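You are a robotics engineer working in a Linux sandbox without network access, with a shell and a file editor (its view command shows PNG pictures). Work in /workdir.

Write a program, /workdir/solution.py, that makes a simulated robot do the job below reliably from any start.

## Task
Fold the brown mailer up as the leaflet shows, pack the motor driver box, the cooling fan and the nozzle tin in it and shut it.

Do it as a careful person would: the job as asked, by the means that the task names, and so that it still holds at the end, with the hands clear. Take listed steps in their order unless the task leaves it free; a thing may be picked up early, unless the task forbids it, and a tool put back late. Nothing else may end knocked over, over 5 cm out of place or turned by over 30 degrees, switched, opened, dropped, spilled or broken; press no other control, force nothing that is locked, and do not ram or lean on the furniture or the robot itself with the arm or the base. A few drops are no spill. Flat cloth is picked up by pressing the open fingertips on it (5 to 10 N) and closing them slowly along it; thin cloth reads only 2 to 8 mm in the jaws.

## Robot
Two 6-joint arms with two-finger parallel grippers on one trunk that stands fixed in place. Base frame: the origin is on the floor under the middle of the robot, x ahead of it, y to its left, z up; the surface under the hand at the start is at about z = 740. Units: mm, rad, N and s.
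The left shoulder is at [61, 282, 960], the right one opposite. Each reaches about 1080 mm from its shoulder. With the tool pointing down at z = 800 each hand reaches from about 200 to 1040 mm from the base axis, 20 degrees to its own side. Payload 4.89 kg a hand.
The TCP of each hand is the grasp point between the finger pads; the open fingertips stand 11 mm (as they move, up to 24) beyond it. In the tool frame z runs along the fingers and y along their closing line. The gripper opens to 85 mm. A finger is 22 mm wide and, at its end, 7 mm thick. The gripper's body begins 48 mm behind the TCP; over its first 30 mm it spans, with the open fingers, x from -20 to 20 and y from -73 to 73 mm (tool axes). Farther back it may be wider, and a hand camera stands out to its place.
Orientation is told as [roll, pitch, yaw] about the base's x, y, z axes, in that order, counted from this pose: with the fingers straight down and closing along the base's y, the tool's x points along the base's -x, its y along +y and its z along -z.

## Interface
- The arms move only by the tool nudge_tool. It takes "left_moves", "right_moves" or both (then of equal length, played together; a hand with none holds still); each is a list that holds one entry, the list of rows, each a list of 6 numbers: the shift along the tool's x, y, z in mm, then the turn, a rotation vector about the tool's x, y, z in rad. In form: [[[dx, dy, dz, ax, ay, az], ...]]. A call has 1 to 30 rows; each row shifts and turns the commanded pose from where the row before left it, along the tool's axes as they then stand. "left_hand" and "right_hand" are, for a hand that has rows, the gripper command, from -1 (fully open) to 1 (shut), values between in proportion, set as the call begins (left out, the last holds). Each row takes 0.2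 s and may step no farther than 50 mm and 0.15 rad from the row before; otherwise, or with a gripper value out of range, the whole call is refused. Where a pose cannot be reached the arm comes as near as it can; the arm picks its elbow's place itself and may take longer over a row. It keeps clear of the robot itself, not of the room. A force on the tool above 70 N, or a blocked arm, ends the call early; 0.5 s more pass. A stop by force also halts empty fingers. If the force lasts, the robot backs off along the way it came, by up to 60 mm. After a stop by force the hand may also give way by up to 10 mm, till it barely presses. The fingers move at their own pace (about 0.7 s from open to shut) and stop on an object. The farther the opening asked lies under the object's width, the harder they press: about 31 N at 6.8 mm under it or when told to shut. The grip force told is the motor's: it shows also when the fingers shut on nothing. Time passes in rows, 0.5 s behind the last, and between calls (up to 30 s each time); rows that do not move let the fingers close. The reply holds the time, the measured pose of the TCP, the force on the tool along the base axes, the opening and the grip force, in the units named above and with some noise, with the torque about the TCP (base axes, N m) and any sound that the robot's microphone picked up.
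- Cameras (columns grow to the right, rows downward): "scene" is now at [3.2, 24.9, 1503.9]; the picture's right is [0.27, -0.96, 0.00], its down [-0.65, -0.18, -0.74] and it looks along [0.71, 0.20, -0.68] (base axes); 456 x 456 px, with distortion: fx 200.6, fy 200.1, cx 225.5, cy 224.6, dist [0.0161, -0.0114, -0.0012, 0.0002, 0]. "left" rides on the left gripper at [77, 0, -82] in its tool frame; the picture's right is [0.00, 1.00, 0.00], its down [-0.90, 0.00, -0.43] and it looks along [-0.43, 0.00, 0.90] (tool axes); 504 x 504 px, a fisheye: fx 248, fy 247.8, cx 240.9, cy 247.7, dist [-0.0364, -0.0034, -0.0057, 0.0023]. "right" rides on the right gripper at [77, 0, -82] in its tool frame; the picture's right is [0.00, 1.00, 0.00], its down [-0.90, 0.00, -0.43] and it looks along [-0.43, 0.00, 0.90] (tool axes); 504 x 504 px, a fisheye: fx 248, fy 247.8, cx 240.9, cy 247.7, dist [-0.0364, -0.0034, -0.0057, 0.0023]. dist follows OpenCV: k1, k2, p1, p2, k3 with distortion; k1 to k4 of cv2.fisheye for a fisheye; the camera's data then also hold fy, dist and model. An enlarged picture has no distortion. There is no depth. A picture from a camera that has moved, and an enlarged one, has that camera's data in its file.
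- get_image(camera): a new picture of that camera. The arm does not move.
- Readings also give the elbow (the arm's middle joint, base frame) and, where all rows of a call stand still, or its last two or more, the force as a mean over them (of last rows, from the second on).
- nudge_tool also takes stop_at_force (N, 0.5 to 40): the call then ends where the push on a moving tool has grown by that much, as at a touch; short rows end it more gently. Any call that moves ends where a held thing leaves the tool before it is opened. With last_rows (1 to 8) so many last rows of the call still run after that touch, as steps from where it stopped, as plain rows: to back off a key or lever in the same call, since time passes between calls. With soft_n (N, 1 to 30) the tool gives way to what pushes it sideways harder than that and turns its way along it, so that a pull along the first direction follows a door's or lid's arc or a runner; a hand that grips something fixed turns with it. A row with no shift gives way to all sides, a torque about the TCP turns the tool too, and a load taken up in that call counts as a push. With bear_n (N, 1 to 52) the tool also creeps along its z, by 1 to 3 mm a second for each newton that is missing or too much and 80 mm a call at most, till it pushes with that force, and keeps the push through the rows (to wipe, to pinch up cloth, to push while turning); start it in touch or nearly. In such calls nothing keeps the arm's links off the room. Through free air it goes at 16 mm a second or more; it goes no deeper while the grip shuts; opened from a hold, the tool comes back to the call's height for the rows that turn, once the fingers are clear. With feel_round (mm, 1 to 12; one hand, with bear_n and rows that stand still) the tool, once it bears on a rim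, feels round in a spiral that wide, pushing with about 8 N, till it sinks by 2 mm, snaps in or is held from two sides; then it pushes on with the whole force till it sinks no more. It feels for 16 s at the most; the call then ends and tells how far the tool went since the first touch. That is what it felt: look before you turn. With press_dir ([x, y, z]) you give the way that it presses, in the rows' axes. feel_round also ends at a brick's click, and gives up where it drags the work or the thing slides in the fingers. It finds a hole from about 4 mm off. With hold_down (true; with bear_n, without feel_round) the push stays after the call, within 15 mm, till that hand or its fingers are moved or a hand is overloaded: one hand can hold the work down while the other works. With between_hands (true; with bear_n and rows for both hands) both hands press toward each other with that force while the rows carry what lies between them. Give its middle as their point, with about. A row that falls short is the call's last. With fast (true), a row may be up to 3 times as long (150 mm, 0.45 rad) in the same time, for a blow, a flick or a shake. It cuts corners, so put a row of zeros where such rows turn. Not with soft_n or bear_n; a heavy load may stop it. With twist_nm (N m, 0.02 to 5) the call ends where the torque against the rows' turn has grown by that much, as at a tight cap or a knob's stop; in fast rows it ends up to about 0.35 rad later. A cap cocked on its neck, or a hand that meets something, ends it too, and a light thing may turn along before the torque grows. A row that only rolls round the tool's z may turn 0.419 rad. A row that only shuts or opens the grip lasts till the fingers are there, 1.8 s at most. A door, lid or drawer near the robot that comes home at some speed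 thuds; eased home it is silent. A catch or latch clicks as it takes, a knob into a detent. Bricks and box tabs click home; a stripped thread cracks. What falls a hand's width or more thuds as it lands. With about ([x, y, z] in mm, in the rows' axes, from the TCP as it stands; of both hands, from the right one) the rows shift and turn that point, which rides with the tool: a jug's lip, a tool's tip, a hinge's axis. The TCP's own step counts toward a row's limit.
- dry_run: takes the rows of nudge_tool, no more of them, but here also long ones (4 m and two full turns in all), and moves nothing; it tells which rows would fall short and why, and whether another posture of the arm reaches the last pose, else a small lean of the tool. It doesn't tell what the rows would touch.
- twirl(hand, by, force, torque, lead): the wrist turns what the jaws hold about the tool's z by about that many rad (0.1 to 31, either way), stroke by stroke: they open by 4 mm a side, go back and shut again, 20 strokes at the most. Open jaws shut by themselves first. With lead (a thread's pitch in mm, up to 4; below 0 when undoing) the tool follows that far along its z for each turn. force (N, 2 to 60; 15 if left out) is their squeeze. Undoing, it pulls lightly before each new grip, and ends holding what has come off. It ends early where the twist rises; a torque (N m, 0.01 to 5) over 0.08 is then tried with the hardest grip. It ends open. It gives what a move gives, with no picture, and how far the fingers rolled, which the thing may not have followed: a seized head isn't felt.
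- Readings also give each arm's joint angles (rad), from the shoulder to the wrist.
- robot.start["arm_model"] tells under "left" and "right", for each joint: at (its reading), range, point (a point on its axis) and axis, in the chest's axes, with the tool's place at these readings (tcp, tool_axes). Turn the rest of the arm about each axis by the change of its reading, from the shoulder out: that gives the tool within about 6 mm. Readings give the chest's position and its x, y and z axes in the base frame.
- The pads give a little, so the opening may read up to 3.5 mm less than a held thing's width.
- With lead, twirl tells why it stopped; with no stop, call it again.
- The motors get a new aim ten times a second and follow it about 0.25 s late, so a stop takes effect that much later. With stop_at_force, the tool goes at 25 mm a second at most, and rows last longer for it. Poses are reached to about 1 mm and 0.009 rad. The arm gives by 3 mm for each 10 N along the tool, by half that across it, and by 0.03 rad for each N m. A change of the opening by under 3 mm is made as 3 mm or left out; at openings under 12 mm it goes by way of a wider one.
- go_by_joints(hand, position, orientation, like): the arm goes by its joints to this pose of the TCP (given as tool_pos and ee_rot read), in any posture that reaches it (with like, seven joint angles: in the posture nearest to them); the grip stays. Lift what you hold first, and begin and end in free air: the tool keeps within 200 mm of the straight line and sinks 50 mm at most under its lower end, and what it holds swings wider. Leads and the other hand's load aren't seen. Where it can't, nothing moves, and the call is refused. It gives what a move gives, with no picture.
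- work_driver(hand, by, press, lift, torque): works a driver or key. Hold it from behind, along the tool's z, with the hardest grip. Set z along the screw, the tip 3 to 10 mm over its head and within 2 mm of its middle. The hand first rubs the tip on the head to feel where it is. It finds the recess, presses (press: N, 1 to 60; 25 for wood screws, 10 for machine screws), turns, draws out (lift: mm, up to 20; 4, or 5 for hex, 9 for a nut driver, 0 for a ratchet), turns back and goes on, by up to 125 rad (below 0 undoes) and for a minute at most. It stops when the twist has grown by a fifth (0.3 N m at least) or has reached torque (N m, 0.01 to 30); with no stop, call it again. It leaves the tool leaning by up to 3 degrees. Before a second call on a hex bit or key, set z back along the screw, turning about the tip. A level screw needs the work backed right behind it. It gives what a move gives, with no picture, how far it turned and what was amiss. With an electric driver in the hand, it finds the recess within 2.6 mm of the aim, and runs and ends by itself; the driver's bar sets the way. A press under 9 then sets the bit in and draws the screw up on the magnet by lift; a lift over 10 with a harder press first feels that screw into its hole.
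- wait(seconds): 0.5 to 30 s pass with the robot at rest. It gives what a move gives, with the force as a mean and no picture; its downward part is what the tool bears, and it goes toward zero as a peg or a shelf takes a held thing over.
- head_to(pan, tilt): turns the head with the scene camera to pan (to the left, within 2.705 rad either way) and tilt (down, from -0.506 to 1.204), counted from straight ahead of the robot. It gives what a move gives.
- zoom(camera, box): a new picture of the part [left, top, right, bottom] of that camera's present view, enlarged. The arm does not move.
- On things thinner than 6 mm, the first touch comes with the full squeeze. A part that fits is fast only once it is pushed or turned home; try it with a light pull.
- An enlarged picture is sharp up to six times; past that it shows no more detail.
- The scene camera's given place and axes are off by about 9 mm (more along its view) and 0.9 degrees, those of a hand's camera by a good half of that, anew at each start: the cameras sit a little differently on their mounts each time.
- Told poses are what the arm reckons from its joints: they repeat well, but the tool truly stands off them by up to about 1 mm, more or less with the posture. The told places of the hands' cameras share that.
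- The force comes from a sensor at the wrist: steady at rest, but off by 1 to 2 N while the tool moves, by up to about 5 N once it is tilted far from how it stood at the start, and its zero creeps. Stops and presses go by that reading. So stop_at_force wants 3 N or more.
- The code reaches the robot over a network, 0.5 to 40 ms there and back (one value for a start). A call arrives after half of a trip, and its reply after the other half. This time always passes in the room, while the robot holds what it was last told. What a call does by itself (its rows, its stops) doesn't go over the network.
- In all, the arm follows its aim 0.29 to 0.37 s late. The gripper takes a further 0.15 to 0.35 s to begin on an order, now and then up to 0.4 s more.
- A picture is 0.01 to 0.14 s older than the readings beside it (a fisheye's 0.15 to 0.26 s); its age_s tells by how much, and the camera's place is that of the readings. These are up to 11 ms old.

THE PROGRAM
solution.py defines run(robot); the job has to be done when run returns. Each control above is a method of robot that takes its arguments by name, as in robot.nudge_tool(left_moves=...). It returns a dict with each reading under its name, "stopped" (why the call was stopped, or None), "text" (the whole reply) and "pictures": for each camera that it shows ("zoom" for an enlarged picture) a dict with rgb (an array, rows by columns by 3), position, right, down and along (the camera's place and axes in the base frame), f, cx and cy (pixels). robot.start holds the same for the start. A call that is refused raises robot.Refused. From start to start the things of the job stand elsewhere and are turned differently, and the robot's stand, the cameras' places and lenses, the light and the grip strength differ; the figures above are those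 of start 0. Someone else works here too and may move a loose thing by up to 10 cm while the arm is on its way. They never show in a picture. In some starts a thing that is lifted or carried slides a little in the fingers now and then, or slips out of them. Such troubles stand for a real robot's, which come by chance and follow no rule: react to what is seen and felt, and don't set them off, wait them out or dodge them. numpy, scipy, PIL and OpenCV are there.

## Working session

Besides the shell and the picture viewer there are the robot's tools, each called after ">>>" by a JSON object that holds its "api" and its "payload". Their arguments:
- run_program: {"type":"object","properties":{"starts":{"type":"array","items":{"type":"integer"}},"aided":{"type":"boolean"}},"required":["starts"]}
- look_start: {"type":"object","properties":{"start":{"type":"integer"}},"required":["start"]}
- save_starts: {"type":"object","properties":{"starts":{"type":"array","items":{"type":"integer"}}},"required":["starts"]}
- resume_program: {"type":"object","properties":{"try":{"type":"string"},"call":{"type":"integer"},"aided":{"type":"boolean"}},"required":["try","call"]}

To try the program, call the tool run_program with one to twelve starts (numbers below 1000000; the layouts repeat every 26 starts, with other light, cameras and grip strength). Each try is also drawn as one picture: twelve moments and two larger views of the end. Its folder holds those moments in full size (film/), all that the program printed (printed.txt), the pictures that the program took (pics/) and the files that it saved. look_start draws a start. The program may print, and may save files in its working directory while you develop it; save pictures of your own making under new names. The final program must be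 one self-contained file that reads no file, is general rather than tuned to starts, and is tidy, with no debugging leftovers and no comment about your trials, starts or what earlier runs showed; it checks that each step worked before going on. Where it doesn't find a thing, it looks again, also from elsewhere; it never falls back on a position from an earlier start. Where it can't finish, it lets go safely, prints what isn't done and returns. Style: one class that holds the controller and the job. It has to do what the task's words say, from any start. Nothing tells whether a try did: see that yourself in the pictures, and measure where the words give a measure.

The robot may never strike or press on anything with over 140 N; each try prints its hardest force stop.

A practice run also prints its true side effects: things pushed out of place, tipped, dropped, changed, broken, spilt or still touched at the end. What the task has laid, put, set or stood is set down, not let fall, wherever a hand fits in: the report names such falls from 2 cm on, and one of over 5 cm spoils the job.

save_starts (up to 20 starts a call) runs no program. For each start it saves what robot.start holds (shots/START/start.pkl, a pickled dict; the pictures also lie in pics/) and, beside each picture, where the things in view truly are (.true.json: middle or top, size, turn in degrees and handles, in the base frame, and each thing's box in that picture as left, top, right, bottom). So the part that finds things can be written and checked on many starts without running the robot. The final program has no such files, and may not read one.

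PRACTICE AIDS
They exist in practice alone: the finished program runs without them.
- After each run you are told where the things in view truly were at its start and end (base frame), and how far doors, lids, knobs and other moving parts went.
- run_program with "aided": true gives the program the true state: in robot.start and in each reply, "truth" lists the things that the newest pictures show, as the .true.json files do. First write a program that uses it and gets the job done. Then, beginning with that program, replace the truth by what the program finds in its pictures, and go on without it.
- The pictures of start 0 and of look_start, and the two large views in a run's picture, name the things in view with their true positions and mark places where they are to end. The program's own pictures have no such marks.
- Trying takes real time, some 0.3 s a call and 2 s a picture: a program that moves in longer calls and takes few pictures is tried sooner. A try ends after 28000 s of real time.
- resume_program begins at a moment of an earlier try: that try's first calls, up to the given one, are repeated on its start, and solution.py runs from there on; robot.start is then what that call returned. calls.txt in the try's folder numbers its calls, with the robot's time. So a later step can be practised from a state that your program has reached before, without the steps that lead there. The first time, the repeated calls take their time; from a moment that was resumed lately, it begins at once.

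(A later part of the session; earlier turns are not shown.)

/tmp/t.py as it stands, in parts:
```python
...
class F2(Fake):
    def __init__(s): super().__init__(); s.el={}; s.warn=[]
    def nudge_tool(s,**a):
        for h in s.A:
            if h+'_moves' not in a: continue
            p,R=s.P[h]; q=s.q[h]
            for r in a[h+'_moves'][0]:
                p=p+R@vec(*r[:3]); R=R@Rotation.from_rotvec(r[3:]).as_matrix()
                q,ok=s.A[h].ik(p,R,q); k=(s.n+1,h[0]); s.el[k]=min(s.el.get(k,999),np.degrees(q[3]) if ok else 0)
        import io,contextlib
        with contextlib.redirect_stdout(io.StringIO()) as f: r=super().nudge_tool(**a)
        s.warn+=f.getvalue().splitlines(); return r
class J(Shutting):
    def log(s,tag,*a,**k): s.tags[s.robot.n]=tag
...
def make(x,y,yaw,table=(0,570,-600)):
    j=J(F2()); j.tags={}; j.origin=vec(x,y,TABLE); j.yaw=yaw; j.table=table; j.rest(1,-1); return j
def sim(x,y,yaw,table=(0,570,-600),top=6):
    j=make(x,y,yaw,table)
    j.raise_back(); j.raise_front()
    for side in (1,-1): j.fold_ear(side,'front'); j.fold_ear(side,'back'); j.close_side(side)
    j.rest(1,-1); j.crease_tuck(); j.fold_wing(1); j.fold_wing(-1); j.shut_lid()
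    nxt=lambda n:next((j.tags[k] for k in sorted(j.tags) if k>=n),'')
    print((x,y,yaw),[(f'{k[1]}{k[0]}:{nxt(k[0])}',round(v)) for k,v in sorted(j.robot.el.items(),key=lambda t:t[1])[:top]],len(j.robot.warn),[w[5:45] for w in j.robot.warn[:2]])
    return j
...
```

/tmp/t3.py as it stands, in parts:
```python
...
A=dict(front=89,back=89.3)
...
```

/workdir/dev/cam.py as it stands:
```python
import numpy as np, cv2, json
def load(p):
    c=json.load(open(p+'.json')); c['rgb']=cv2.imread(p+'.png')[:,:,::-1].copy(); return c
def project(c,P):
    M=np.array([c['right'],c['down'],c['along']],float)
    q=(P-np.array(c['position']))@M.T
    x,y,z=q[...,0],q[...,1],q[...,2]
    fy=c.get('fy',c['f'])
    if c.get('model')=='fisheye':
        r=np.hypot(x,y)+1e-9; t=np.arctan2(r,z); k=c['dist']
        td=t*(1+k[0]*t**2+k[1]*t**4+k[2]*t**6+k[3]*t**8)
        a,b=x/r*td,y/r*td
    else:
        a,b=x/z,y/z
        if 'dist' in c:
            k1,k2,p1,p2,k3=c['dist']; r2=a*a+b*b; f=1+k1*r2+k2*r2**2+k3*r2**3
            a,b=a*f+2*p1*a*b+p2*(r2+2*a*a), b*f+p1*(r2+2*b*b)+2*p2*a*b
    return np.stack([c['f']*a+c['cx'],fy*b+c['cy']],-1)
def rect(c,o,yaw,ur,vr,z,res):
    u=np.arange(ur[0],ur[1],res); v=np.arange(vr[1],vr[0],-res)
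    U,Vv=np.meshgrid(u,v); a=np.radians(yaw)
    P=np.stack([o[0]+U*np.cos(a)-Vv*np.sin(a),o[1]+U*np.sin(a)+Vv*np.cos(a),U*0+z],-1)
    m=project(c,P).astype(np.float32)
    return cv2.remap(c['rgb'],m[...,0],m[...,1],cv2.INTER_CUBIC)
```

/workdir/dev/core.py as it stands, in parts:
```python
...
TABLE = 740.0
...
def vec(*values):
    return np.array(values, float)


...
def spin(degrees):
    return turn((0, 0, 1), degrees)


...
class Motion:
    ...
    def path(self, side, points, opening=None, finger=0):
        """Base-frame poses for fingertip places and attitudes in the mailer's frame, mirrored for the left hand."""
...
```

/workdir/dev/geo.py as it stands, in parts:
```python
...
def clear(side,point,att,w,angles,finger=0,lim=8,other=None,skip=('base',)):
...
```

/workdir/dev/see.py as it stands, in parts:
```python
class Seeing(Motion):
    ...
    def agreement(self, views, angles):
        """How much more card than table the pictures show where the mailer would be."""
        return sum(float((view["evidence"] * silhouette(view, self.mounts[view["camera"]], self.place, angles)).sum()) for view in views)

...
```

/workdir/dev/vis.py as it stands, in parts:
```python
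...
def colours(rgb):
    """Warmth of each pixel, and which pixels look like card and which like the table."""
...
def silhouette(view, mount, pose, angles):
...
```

View /tmp/m.png

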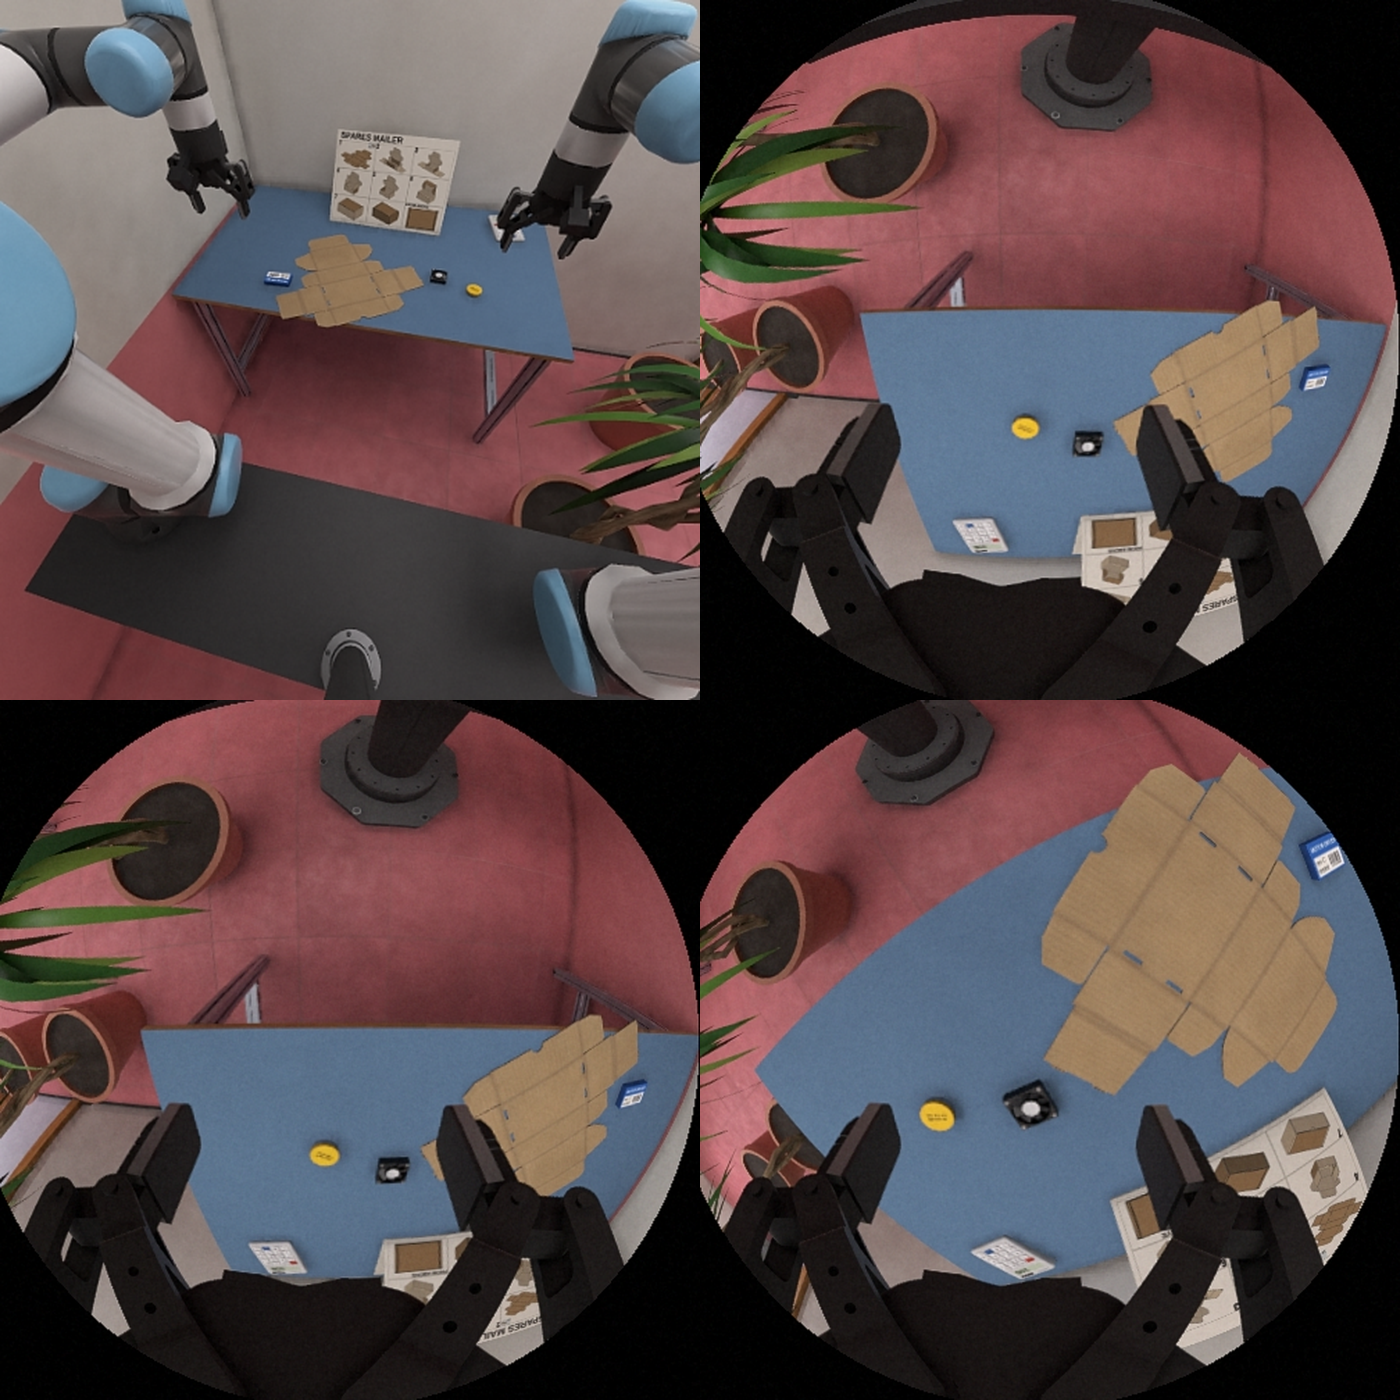

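```bash
cd /workdir && cat > /tmp/carve.py <<'E'
import sys,glob,pickle; sys.path.insert(0,'dev')
from cam import *
g=np.mgrid[-750:150:12,-600:300:12,500:1500:12].reshape(3,-1).T.astype(float)
hit=np.zeros(len(g)); n=np.zeros(len(g))
for s,corner in ((41,(622,-465)),(30,(571,-510)),(33,(571,-560)),(28,(571,-565))):
    last=[]
    for f in sorted(glob.glob(f'runs/047_start{s}/pics/*.png')):
        if 'zoom' in f: continue
        c=load(f[:-4]); key=np.r_[c['position'],np.array(c['along'])*200]
        if any(np.linalg.norm(key-k)<40 for k in last): continue
        last.append(key)
        hsv=cv2.cvtColor(c['rgb'],cv2.COLOR_RGB2HSV).astype(int)
        green=((hsv[...,0]>30)&(hsv[...,0]<85)&(hsv[...,1]>60)&(hsv[...,2]>15)).astype(np.uint8)
        if green.sum()<300: continue
        green=cv2.dilate(green,np.ones((5,5)))
        dark=(hsv[...,2]<45)|((hsv[...,1]<40))
        P=g+(*corner,0); p=project(c,P); z=(P-c['position'])@np.array(c['along']); d=np.linalg.norm(P-c['position'],axis=1)
        H=len(green); ok=(z>0.3*d)&(p>=0).all(1)&(p<H-1).all(1)
        i=np.clip(np.int32(p+.5),0,H-1); G=green[i[:,1],i[:,0]]>0; D=dark[i[:,1],i[:,0]]
        ok&=G|~D
        n+=ok; hit+=ok&G
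m=(n>=10)&(hit>0.85*n); print(m.sum(),n.max())
Q=g[m]; np.save('/tmp/plant.npy',Q)
im=np.full((700,1400,3),255,np.uint8)
for q in Q[np.argsort(Q[:,2])]:
    t=int(np.clip((q[2]-500)/800*255,0,255)); col=tuple(int(x) for x in cv2.applyColorMap(np.uint8([[t]]),cv2.COLORMAP_JET)[0,0])
    cv2.circle(im,(int(250-q[1]*.7),int(120-q[0]*.7)),4,col,-1); cv2.circle(im,(int(1250+q[0]*.7),int(680-(q[2]-500)*.7)),4,col,-1)
cv2.line(im,(0,120),(250,120),0,1); cv2.line(im,(250,0),(250,120),0,1); cv2.line(im,(1250,int(680-240*.7)),(1400,int(680-240*.7)),0,1)
for k in range(-600,200,100): cv2.putText(im,str(k),(0,int(120-k*.7)),0,.4,0); cv2.putText(im,str(k),(int(250-k*.7),695),0,.4,0); cv2.putText(im,str(k),(int(1250+k*.7),695),0,.4,0)
for k in range(600,1500,100): cv2.putText(im,str(k),(1350,int(680-(k-500)*.7)),0,.4,0)
cv2.imwrite('/tmp/m.png',im)
E
python3 /tmp/carve.py
```

```text
33775 61.0/tmp/carve.py:19: RuntimeWarning: invalid value encountered in cast
  i=np.clip(np.int32(p+.5),0,H-1); G=green[i[:,1],i[:,0]]>0; D=dark[i[:,1],i[:,0]]
```

View /tmp/m.png

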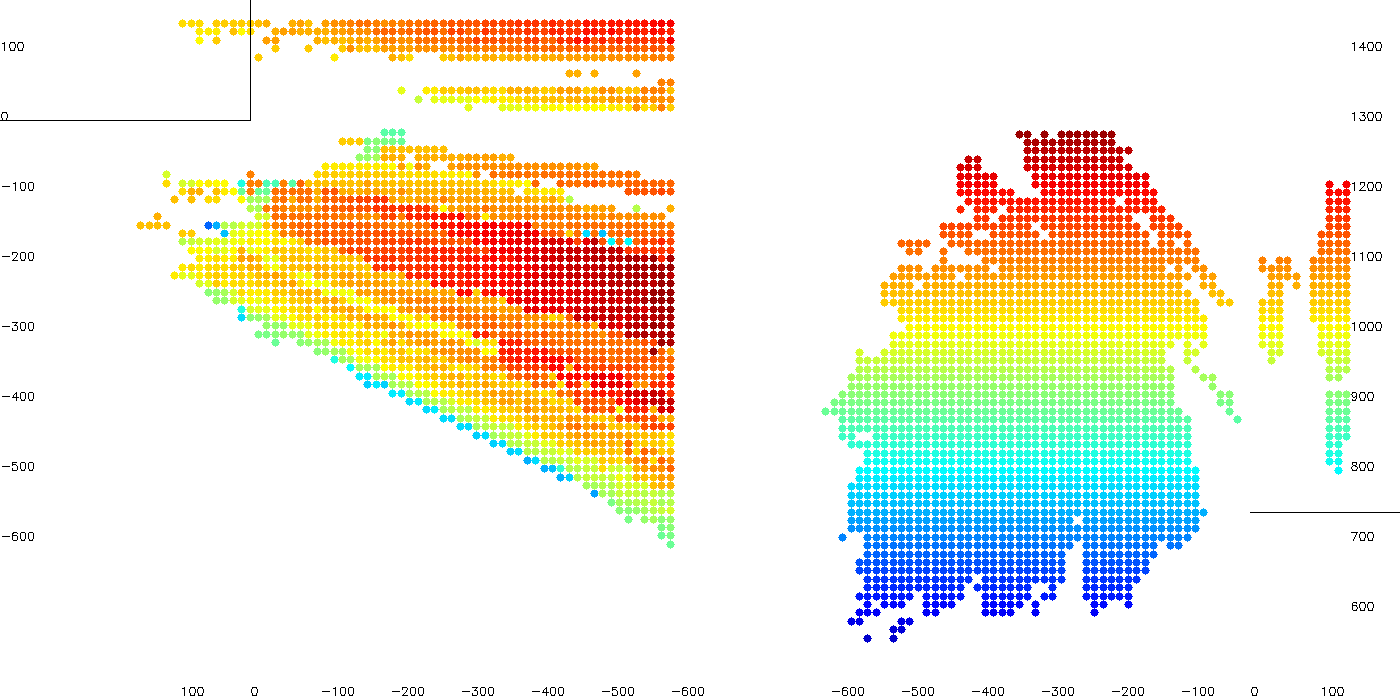

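```bash
cd /workdir && python3 - <<'E'
s=open('/tmp/t.py').read()
s=s.replace("def __init__(s): super().__init__(); s.el={}; s.warn=[]","def __init__(s): super().__init__(); s.el={}; s.warn=[]; s.pl={}; s.plant=vec(0,-2000)")
s=s.replace("if ok else 0)\n","if ok else 0)\n                if h=='right':\n                    P=s.A[h].fk(q)[2]; Q=np.r_[np.linspace(P[2],P[3],12),P[4:]]; Q=Q[Q[:,2]<1100]\n                    if len(Q): s.pl[k]=min(s.pl.get(k,999),np.linalg.norm(Q[:,:2]-s.plant,axis=1).min())\n")
s=s.replace("j.table=table; j.rest","j.table=table; j.robot.plant=(spin(table[0])@vec(table[1]-350,table[2]-120,0))[:2]; j.rest")
s=s.replace("    return j\nexec","    print('   plant',[(f'{k[0]}:{nxt(k[0])}',round(v)) for k,v in sorted(j.robot.pl.items(),key=lambda t:t[1])[:top+3]])\n    return j\nexec")
open('/tmp/t.py','w').write(s)
E
cp /tmp/t.py dev/t.py; python3 dev/t.py "
sim(707,75.7,-99.4,(0,625,-465));sim(697,29,-100.5,(0,575,-510));sim(697,15,-100.5,(0,575,-560))"; python3 - <<'E'
import json,glob
for s in range(26):
    fs=glob.glob(f'/workdir/shots/{s}/pics/*.true.json')
    print(s,len(fs),end='; ')
E
```

```text
(707, 75.7, -99.4) [('r26:held', 33), ('l85:back ear', 33), ('r14:pinched', 34), ('r12:peeled', 34), ('r23:pressed', 36), ('l164:tuck 113', 37)] 4 ['call 85 left bad0 jump0.33 low123 sinw2 ', 'call 131 right bad0 jump0.21 low88 sinw2']
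   plant [('60:curled', 192), ('45:front ear', 211), ('62:curl rest', 231), ('53:edge', 238), ('63:rolled', 239), ('47:back ear', 241), ('51:edge', 245), ('14:pinched', 247), ('54:edge', 252)]
(697, 29, -100.5) [('l85:back ear', 35), ('l164:tuck 113', 39), ('r14:pinched', 42), ('r26:held', 43), ('r23:pressed', 45), ('l86:back ear', 45)] 4 ['call 85 left bad0 jump0.32 low123 sinw2 ', 'call 131 right bad0 jump0.21 low88 sinw2']
   plant [('60:curled', 226), ('45:front ear', 237), ('62:curl rest', 261), ('53:edge', 263), ('51:edge', 270), ('63:rolled', 270), ('54:edge', 277), ('149:held', 281), ('47:back ear', 282)]
(697, 15, -100.5) [('l85:back ear', 35), ('l164:tuck 113', 39), ('r14:pinched', 42), ('r26:held', 43), ('l86:back ear', 45), ('r23:pressed', 45)] 3 ['call 85 left bad0 jump0.33 low123 sinw2 ', 'call 131 right bad0 jump0.21 low88 sinw2']
   plant [('60:curled', 249), ('45:front ear', 271), ('62:curl rest', 285), ('63:rolled', 295), ('53:edge', 296), ('51:edge', 303), ('149:held', 305), ('47:back ear', 308), ('54:edge', 309)]
0 3; 1 3; 2 3; 3 3; 4 3; 5 3; 6 3; 7 3; 8 3; 9 3; 10 3; 11 3; 12 3; 13 3; 14 3; 15 3; 16 3; 17 3; 18 3; 19 3; 20 3; 21 3; 22 3; 23 3; 24 3; 25 3; 
```

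```bash
cd /workdir && cat > /tmp/p.py <<'E'
pts=[]
old=F2.nudge_tool
def nt(s,**a):
    if 'right_moves' in a:
        p,R=s.P['right']; q=s.q['right']
        for r in a['right_moves'][0]:
            p=p+R@vec(*r[:3]); R=R@Rotation.from_rotvec(r[3:]).as_matrix(); q,ok=s.A['right'].ik(p,R,q)
            P=s.A['right'].fk(q)[2]
            for x in np.linspace(P[2],P[3],25): pts.append((s.n+1,*x))
    return old(s,**a)
F2.nudge_tool=nt
im=np.full((500,1500,3),255,np.uint8)
def draw(Q,col,corner):
    for n,x,y,z in Q:
        x-=corner[0]; y-=corner[1]; b=int((z-850)//70)
        if 0<=b<3: cv2.circle(im,(int(b*500+350-y),int(100-x)),1,col,-1)
for pl,tb,col in (((707,75.7,-99.4),(0,622,-465),(0,0,255)),((697,29,-100.5),(0,571,-510),(0,160,255)),((697,15,-100.5),(0,571,-560),None)):
    pts.clear(); sim(*pl,tb,top=0); Q=np.array(pts)
    if col:
        draw(Q[Q[:,0]<60] if tb[1]>600 else Q[Q[:,0]!=60],(0,160,0),tb[1:]); draw(Q[Q[:,0]==60],col,tb[1:])
    else: draw(Q,(0,160,0),tb[1:])
for b in range(3):
    cv2.line(im,(b*500,100),(b*500+350,100),0); cv2.line(im,(b*500+350,0),(b*500+350,100),0); cv2.circle(im,(b*500+470,450),6,0,-1); cv2.putText(im,f'z {850+70*b}+',(b*500,490),0,.6,0)
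cv2.imwrite('/tmp/m.png',im)
E
python3 dev/t.py "$(cat /tmp/p.py)" >/dev/null
```

```text
(no output)
```

View /tmp/m.png

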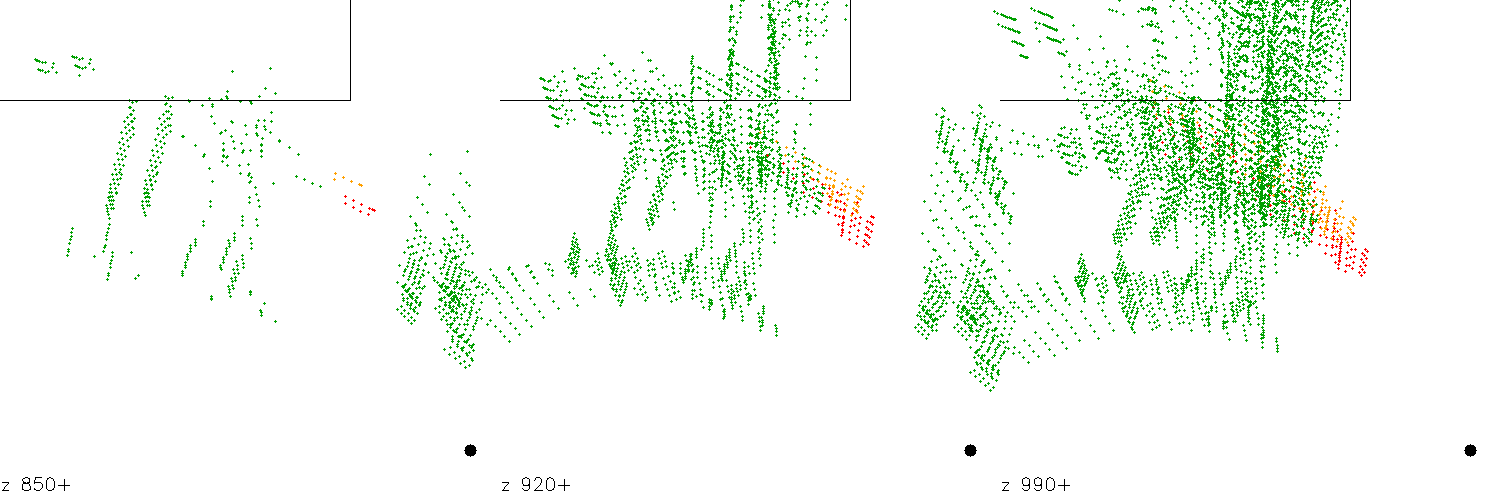

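```bash
cd /workdir && python3 dev/t.py "
for lean,tw in ((60,0),(60,15),(60,25),(60,35),(60,45),(50,0),(50,25),(60,-20)):
    j=make(707,75.7,-99.4,(0,622,-465)); A=j.robot.A['right']
    j.go(1,[((240,0,70),attitude(0,6,0))],40); out=[]
    for u,z in ((244,25),(238,11),(207,12),(196,60),(178,80),(155,98)):
        j.go(1,[((u,0,z),attitude(tw,lean,tw))],finger=1); P=A.fk(j.robot.q['right'])[2]; out.append(tuple(int(x) for x in P[3]-(622,-465,0)))
    print(lean,tw,out,np.degrees(j.robot.q['right']).round(),len(j.robot.warn))
"
```

```text
60 0 [(-110, -24, 915), (-108, -19, 899), (-96, 4, 890), (-92, 12, 935), (-84, 27, 950), (-74, 45, 962)] [ -1.  39.   0. 107. 161.  31.  17.] 0
60 15 [(-43, -29, 954), (-42, -24, 939), (-34, 1, 933), (-31, 10, 978), (-25, 25, 994), (-19, 44, 1006)] [ -1.  39.   0.  96. 125.  31. -13.] 0
60 25 [(4, -25, 971), (6, -20, 956), (14, 5, 952), (17, 15, 999), (21, 30, 1016), (27, 50, 1030)] [ -0.  42.   0.  87. 104.  34. -29.] 0
60 35 [(52, -15, 982), (53, -10, 967), (61, 16, 965), (64, 26, 1012), (69, 41, 1030), (75, 62, 1046)] [  1.  46.   0.  76.  86.  38. -43.] 0
60 45 [(96, 0, 989), (97, 5, 974), (106, 33, 973), (108, 43, 1021), (113, 59, 1040), (119, 79, 1056)] [  2.  51.   0.  65.  72.  44. -53.] 0
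50 0 [(-99, -1, 944), (-97, 2, 929), (-85, 27, 923), (-80, 36, 969), (-73, 51, 986), (-63, 70, 1000)] [  2.  36.   0. 105. 154.  41.  18.] 0
50 25 [(-7, 0, 989), (-5, 4, 974), (3, 30, 971), (6, 39, 1017), (12, 54, 1035), (19, 74, 1049)] [  2.  40.   0.  88. 112.  42. -20.] 0
60 -20 [(-164, -4, 861), (-160, 0, 846), (-144, 24, 841), (-138, 33, 887), (-129, 48, 905), (-117, 67, 920)] [  2.  42.   0. 114. 198.  42.  51.] 0
```

```bash
cd /workdir && cat dev/vis.py dev/vis2.py
```

```text
def pixels(view, points, mount):
    """Where base-frame points show in a picture, given the correction of the camera's mount."""
    frame = view["frame"]
    rays = (points - view["position"]) @ frame
    rays = rays @ Rotation.from_rotvec(np.radians(mount[3:])).as_matrix() + mount[:3]
    x, y, z = np.moveaxis(rays @ frame.T @ np.array([view["right"], view["down"], view["along"]]).T, -1, 0)
    k = view.get("dist")
    if view.get("model") == "fisheye":
        radius = np.hypot(x, y) + 1e-9
        angle = np.arctan2(radius, z)
        angle = np.where(angle < 1.25, angle * np.polyval([*k[::-1], 1], angle ** 2), angle)
        x, y = x * angle / radius, y * angle / radius
    else:
        x, y = x / np.maximum(z, 1), y / np.maximum(z, 1)
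        if k is not None:
            square = np.minimum(x * x + y * y, 3)
            gain = 1 + k[0] * square + k[1] * square ** 2 + k[4] * square ** 3
            x, y = (x * gain + 2 * k[2] * x * y + k[3] * (square + 2 * x * x),
                    y * gain + 2 * k[3] * x * y + k[2] * (square + 2 * y * y))
    return np.clip(np.stack([view["f"] * x + view["cx"], view.get("fy", view["f"]) * y + view["cy"]], -1), -3000, 3000)


def sample(image, places):
    places = places.astype(np.float32)
    return cv2.remap(image, places[..., 0], places[..., 1], cv2.INTER_LINEAR)


def colours(rgb):
    """Warmth of each pixel, and which pixels look like card and which like the table."""
    red, green, blue = np.moveaxis(rgb.astype(np.float32), -1, 0)
    total = red + green + blue + 20
    warmth = (1.3 * red + 0.7 * green - 2 * blue) / total
    card = (warmth > 0.025) & (green - blue > 0.3 * (red - blue)) & (green < 1.04 * red)
    table = (warmth < -0.055) & (total > 65)
    return warmth, card, table


def make_rims():
    """Points along the panels' outlines: the panel's number, both faces, and a neighbour that gives the direction."""
    numbers, points = [], []
    for number, (name, (_, _, _, outline)) in enumerate(PANELS.items()):
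        for a, b in zip(np.array(outline), np.roll(outline, -1, 0)):
            length = np.linalg.norm(b - a)
            for along in np.linspace(5, length - 5, int(length / 7)) if length > 14 else ():
                u, v = a + (b - a) * along / length
                if "inner" not in name or abs(u) < 230 or not 15 < abs(v) < 45:
                    numbers.append(number)
                    points.append([(u, v, 0), (u, v, 2 * HALF), (*((u, v) + (b - a) / length), 0)])
    return np.array(numbers), np.array(points)


RIMS = make_rims()


def in_base(pose, points):
    return points @ spin(pose[2]).T + (pose[0], pose[1], TABLE)


def silhouette(view, mount, pose, angles):
    mask = np.zeros(view["rgb"].shape[:2], np.uint8)
    for name, (rot, shift) in fold(angles).items():
        outline = np.array(PANELS[name][3])
        outline = np.linspace(outline, np.roll(outline, -1, 0), 4, endpoint=False, axis=1).reshape(-1, 2)
        faces = np.array([np.c_[outline, np.full(len(outline), z)] for z in (0, HALF, 2 * HALF)])
        for face in pixels(view, in_base(pose, faces @ rot.T + shift), mount):
            cv2.fillPoly(mask, [np.int32(face * 8)], 1, shift=3)
    return mask


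def find_edges(view, mount, pose, angles, reach):
    """Outline points that stand against the table: panel, flat place, normal in the picture and place seen."""
    panel, rims = RIMS
    rots, shifts = map(np.array, zip(*fold(angles).values()))
    placed = np.einsum("nij,nkj->nki", rots[panel], rims) + shifts[panel, None]
    under, over, ahead = np.moveaxis(pixels(view, in_base(pose, placed), mount), 1, 0)
    scale = np.linalg.norm(ahead - under, axis=1) + 1e-6
    normal = (ahead - under)[:, ::-1] * (1, -1) / scale[:, None]
    normal = np.concatenate([normal, -normal])
    panel, rims, under, over, scale = (np.concatenate([a, a]) for a in (panel, rims, under, over, scale))
    upper = ((over - under) * normal).sum(1) > 0
    points, seen = np.where(upper[:, None], rims[:, 1], rims[:, 0]), np.where(upper[:, None], over, under)
    mask = silhouette(view, mount, pose, angles)
    free = ~sample(mask, seen[:, None] + normal[:, None] * vec(2.5, 4, 6)[:, None]).any(1) & (scale > 0.25)
    offsets = np.arange(-reach - 3, reach + 3.1, 0.5)
    line = seen[:, None] + normal[:, None] * offsets[:, None]
    across = normal[:, None, ::-1] * (1, -1)
    warmth, card, table = colours(sum(sample(view["rgb"], line + k * across) for k in (-1.5, 0, 1.5)) / 3)
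    drop = warmth[:, 2:-10] + warmth[:, 4:-8] - warmth[:, 8:-4] - warmth[:, 10:-2]
    best = np.argmax(drop * (card[:, :-12] & table[:, 12:]), 1)
    rows, middle = np.arange(len(best)), np.clip(best, 1, drop.shape[1] - 2)
    before, peak, after = (drop[rows, middle + k] for k in (-1, 0, 1))
    good = (best == middle) & (peak >= before) & (peak > after) & (peak > 0.1) & free
    offset = offsets[middle + 6] + 0.25 * (before - after) / np.minimum(before - 2 * peak + after, -1e-6)
    return panel[good], points[good], normal[good], (seen + normal * offset[:, None])[good]


def solve(views, edges, mounts, pose, angles, free=(), adjust=(), slack=1.0):
    """Fits the mailer's pose, the free crease angles and the mounts to adjust to outline points in the pictures."""
    def unpack(x):
        mount = dict(zip(adjust, x[3 + len(free):].reshape(-1, 6)))
        return x[:3], {**angles, **dict(zip(free, x[3:]))}, {**mounts, **mount}

    def misses(x):
        now, bent, mount = unpack(x)
        rots, shifts = map(np.array, zip(*fold(bent).values()))
        gaps = []
        for view, (panel, points, normal, seen) in zip(views, edges):
            points = np.einsum("nij,nj->ni", rots[panel], points) + shifts[panel]
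            gaps.append(((pixels(view, in_base(now, points), mount[view["camera"]]) - seen) * normal).sum(1))
        return np.concatenate(gaps + [(x - prior) / spread])
    prior = np.r_[pose, [angles.get(name, 0.0) for name in free], np.zeros(6 * len(adjust))]
    spread = np.r_[8 * slack, 8 * slack, 3 * slack, np.full(len(free), 4 * slack), np.tile([8, 8, 8, 1, 1, 1], len(adjust))]
    x = np.concatenate([prior[:3 + len(free)]] + [mounts[name] for name in adjust])
    x = least_squares(misses, x, loss="cauchy", f_scale=slack, x_scale=spread, max_nfev=30).x
    return (*unpack(x), int((np.abs(misses(x)[:-len(x)]) < 1.2).sum()))


def fit(views, mounts, pose, angles, free=(), adjust=(), reaches=(8, 4, 3)):
    for reach in reaches:
        edges = [find_edges(view, mounts[view["camera"]], pose, angles, reach) for view in views]
        pose, angles, mounts, count = solve(views, edges, mounts, pose, angles, free, adjust, reach / 4)
    return pose, angles, mounts, count


def grid(centre, half, step, height=0.0):
    """Points of a level square above the table: rows along x, columns along y."""
    axis = np.arange(-half, half + step / 2, step)
    x, y = np.meshgrid(centre[0] + axis, centre[1] + axis, indexing="ij")
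    return np.dstack([x, y, np.full_like(x, TABLE + height)])


def stencil(outlines, half, step):
    """Mask, on a grid about the origin, of what these outlines cover."""
    mask = np.zeros((2 * round(half / step) + 1,) * 2, np.uint8)
    for outline in outlines:
        cv2.fillPoly(mask, [np.int32((np.array(outline)[:, 1::-1] / step + len(mask) // 2) * 8 + 0.5)], 1, shift=3)
    return mask


def grown(mask, cells):
    return cv2.dilate(mask.astype(np.uint8), cv2.getStructuringElement(cv2.MORPH_ELLIPSE, (2 * cells + 1,) * 2))


def cast(points, eye, height=0.0):
    """Where points seem to lie on a level plane, seen from the eye."""
    return eye + (points - eye) * ((eye[2] - TABLE - height) / (eye[2] - points[..., 2:]))


def search_mailer(view, mount, angles, centre, half, yaws):
    """Coarse pose of the mailer: where its outline covers most card and has most table round it."""
    step = 5.0
    points = grid(centre, half + 420, step)
    _, card, table = colours(sample(view["rgb"], pixels(view, points, mount)))
    evidence = card.astype(np.float32) - table
    placed = fold(angles)
    corners = [np.c_[panel[3], np.full(len(panel[3]), HALF)] @ placed[name][0].T + placed[name][1] for name, panel in PANELS.items()]
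    best = (-np.inf, None)
    for yaw in yaws:
        shape = stencil([cast(in_base((*centre[:2], yaw), c), view["position"]) - (*centre[:2], 0) for c in corners], 420, step)
        pattern = 2.0 * shape - grown(shape, 6)
        scores = cv2.matchTemplate(evidence, pattern.astype(np.float32), cv2.TM_CCORR) / np.abs(pattern).sum()
        row, column = np.unravel_index(np.argmax(scores), scores.shape)
        if scores[row, column] > best[0]:
            best = (scores[row, column], vec(*points[row + 84, column + 84, :2], yaw))
    return best


def bare_table(views, mounts, points):
    """Which points of the table's plane show as bare table in some picture."""
    bare = np.zeros(points.shape[:2], np.uint8)
    for view in views:
        table = colours(sample(view["rgb"], pixels(view, points, mounts[view["camera"]])))[2]
        bare |= cv2.morphologyEx(table.astype(np.uint8), cv2.MORPH_OPEN, np.ones((3, 3)))
    return bare


def table_frame(places):
    """The table's heading, its front edge along that heading and its right end across it, from places on it."""
    def rise(values):
        counts = np.bincount(np.int32((values + 2000) / 5), minlength=800)
        steps = np.convolve(counts, [1, 1, 1, 1, -1, -1, -1, -1], "same")
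        return steps.max(), 5.0 * np.argmax(steps) - 2000
    heading = max(np.arange(-70, 70.1, 1), key=lambda a: rise(places @ (cos(a), sin(a)))[0])
    depth, across = (places @ spin(heading)[:2, :2]).T
    edge = rise(depth)[1]
    return heading, edge, rise(across[(depth > edge) & (depth < edge + 300)])[1]


def disc(radius):
    return np.array([(radius * cos(a), radius * sin(a), 0) for a in range(0, 360, 15)])


def oblong(left, right, near, far):
    return np.array([(left, near, 0), (right, near, 0), (right, far, 0), (left, far, 0)], float)


# Turn after which an item looks the same, then its outline and markings, each with redness and warmth beside the table's.
LOOKS = {
    DRIVER: (360, [(oblong(-41, 41, -25, 25), (-0.5, -0.7)), (oblong(-38, 38, -22, 4), (0.6, 0.6)), (oblong(-35, 35, 11, 18), (0.2, 0))]),
    FAN: (90, [(oblong(-25, 25, -25, 25), (-1.0, 0.4)), (disc(10.5), (1.0, 0.6))]),
    TIN: (1, [(disc(22.5), (0.9, 2.2))]),
}


def search_item(name, view, mount, mailer, centre, half, step, lift=0.0):
    """Best match of an item's looks near a place, with the mailer masked out: score, middle and heading."""
    def mean(image, weights, area):
        return cv2.matchTemplate(image.astype(np.float32), weights.astype(np.float32), cv2.TM_CCORR) / area.sum()
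    period, patches = LOOKS[name]
    top, margin, middle = ITEMS[name][2] + lift, 64, vec(*centre[:2], TABLE)
    points = grid(centre, half + margin, step, top)
    places = pixels(view, points, mount)
    blur = 0.4 * step * view["f"] / np.linalg.norm(middle - view["position"])
    rgb = sample(cv2.GaussianBlur(view["rgb"], (0, 0), blur), places)
    warmth, card, table = colours(rgb)
    own = grown((sample(mailer, places) > 0) & card & (warmth < 0.45), math.ceil(3 / step)) > 0
    bare = table & ~own
    if bare.sum() < 50:
        return 0.0, middle[:2], 0.0
    values = np.dstack([np.log(rgb[..., 0] + 10), 3 * warmth])
    local = cv2.blur(np.dstack([values * bare[..., None], bare]), (round(130 / step),) * 2)
    values = (values - (local[..., :2] + 1e-3 * np.median(values[bare], 0)) / (local[..., 2:] + 1e-3)) * ~own[..., None]
    best = (0.0, middle[:2], 0.0)
    for yaw in np.arange(0, period, 3 * step):
        rim = patches[0][0] @ spin(yaw).T + middle
        seen = np.concatenate([cast(rim + (0, 0, z), view["position"], top) for z in (lift + 4, top)]) - middle
        shape = stencil([cv2.convexHull(seen[:, :2].astype(np.float32))[:, 0]], margin, step)
        pattern = shape[..., None] * vec(*patches[0][1])
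        for mark, looks in patches[1:]:
            pattern[stencil([mark @ spin(yaw).T], margin, step) > 0] = looks
        window = grown(shape, round(12 / step))
        ring = window - grown(shape, math.ceil(4 / step))
        power = (mean((values ** 2).sum(2), window, window) + 0.01) * (pattern ** 2).sum() / window.sum()
        scores = mean(values, pattern, window) / np.sqrt(power) * np.minimum(1, mean(table | own, ring, ring) / 0.85) ** 2
        row, column = np.unravel_index(np.argmax(scores), scores.shape)
        if scores[row, column] > best[0]:
            best = (float(scores[row, column]), points[row + len(shape) // 2, column + len(shape) // 2, :2], yaw)
    return best
```

```bash
cd /workdir && ls runs | tail -12 && cat > /tmp/p.py <<'E'
import pickle,glob
for f in ('runs/047_start33/locs.pkl',)+tuple(glob.glob('runs/046*/locs.pkl')):
    L=pickle.load(open(f,'rb'))[-1]
    views=L['views']
    for v in views:
        v['rgb']=v['rgb'].astype(np.float32); _,c,t=colours(v['rgb']); v['evidence']=c.astype(np.float32)-t
    j=J.__new__(J); j.mounts=L['mounts']; j.origin=vec(*L['est'][:2],TABLE); j.yaw=L['est'][2]; A=dict(L['angles'])
    print(f,L['expected'],'true',L['A']['lid'],{k:round(a) for k,a in A.items()})
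    for v in views: print([round(j.agreement([v],{**A,'lid':t})-j.agreement([v],{**A,'lid':90})) for t in (60,70,75,80,84,87,90,93,96)])
    ims=[]
    for v in views:
        m=silhouette(v,j.mounts[v['camera']],j.place,{**A,'lid':90}); im=np.uint8(v['rgb'][...,::-1]).copy(); cv2.drawContours(im,cv2.findContours(m,0,1)[0],-1,(0,0,255)); ims.append(cv2.resize(im,(500,500)))
    if '047' in f: cv2.imwrite('/tmp/m.png',np.hstack(ims))
E
python3 dev/t.py "$(cat /tmp/p.py)"
```

```text
042_start37
042_start41
043_start26
043_start28
043_start41
044_start26
045_start26
046_start26
047_start28
047_start30
047_start33
047_start41
runs/047_start33/locs.pkl {'lid': 90} true 91.5 {'right_wing': 86, 'lid': 147, 'back': 89, 'left_back_ear': 90, 'right_back_ear': 90, 'front': 89, 'left_front_ear': 90, 'right_front_ear': 90, 'right_inner': 90, 'right_top': 90, 'right_outer': 90, 'left_inner': 90, 'left_top': 90, 'left_outer': 90, 'tuck': 90, 'left_wing': 97}
[-69, -6, -3, -3, 0, 0, 0, 0, 0]
[-350, -196, -128, -63, -22, -11, 0, 0, 0]
[-424, -230, -141, -66, -14, 0, 0, 0, 0]
runs/046_start26/locs.pkl {'lid': 90, 'tuck': 90} true 80.1 {'right_wing': 87, 'left_back_ear': 90, 'right_back_ear': 90, 'lid': 147, 'back': 89, 'front': 89, 'left_front_ear': 90, 'right_front_ear': 90, 'right_inner': 90, 'right_outer': 90, 'right_top': 90, 'left_inner': 90, 'left_outer': 90, 'left_top': 90, 'tuck': 108, 'left_wing': 96}
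[-74, -5, 0, 0, 0, 0, 0, 0, 0]
[-262, -140, -86, -18, 8, 0, 0, 0, 0]
[-312, -136, -74, -2, 14, 0, 0, 0, 0]
```

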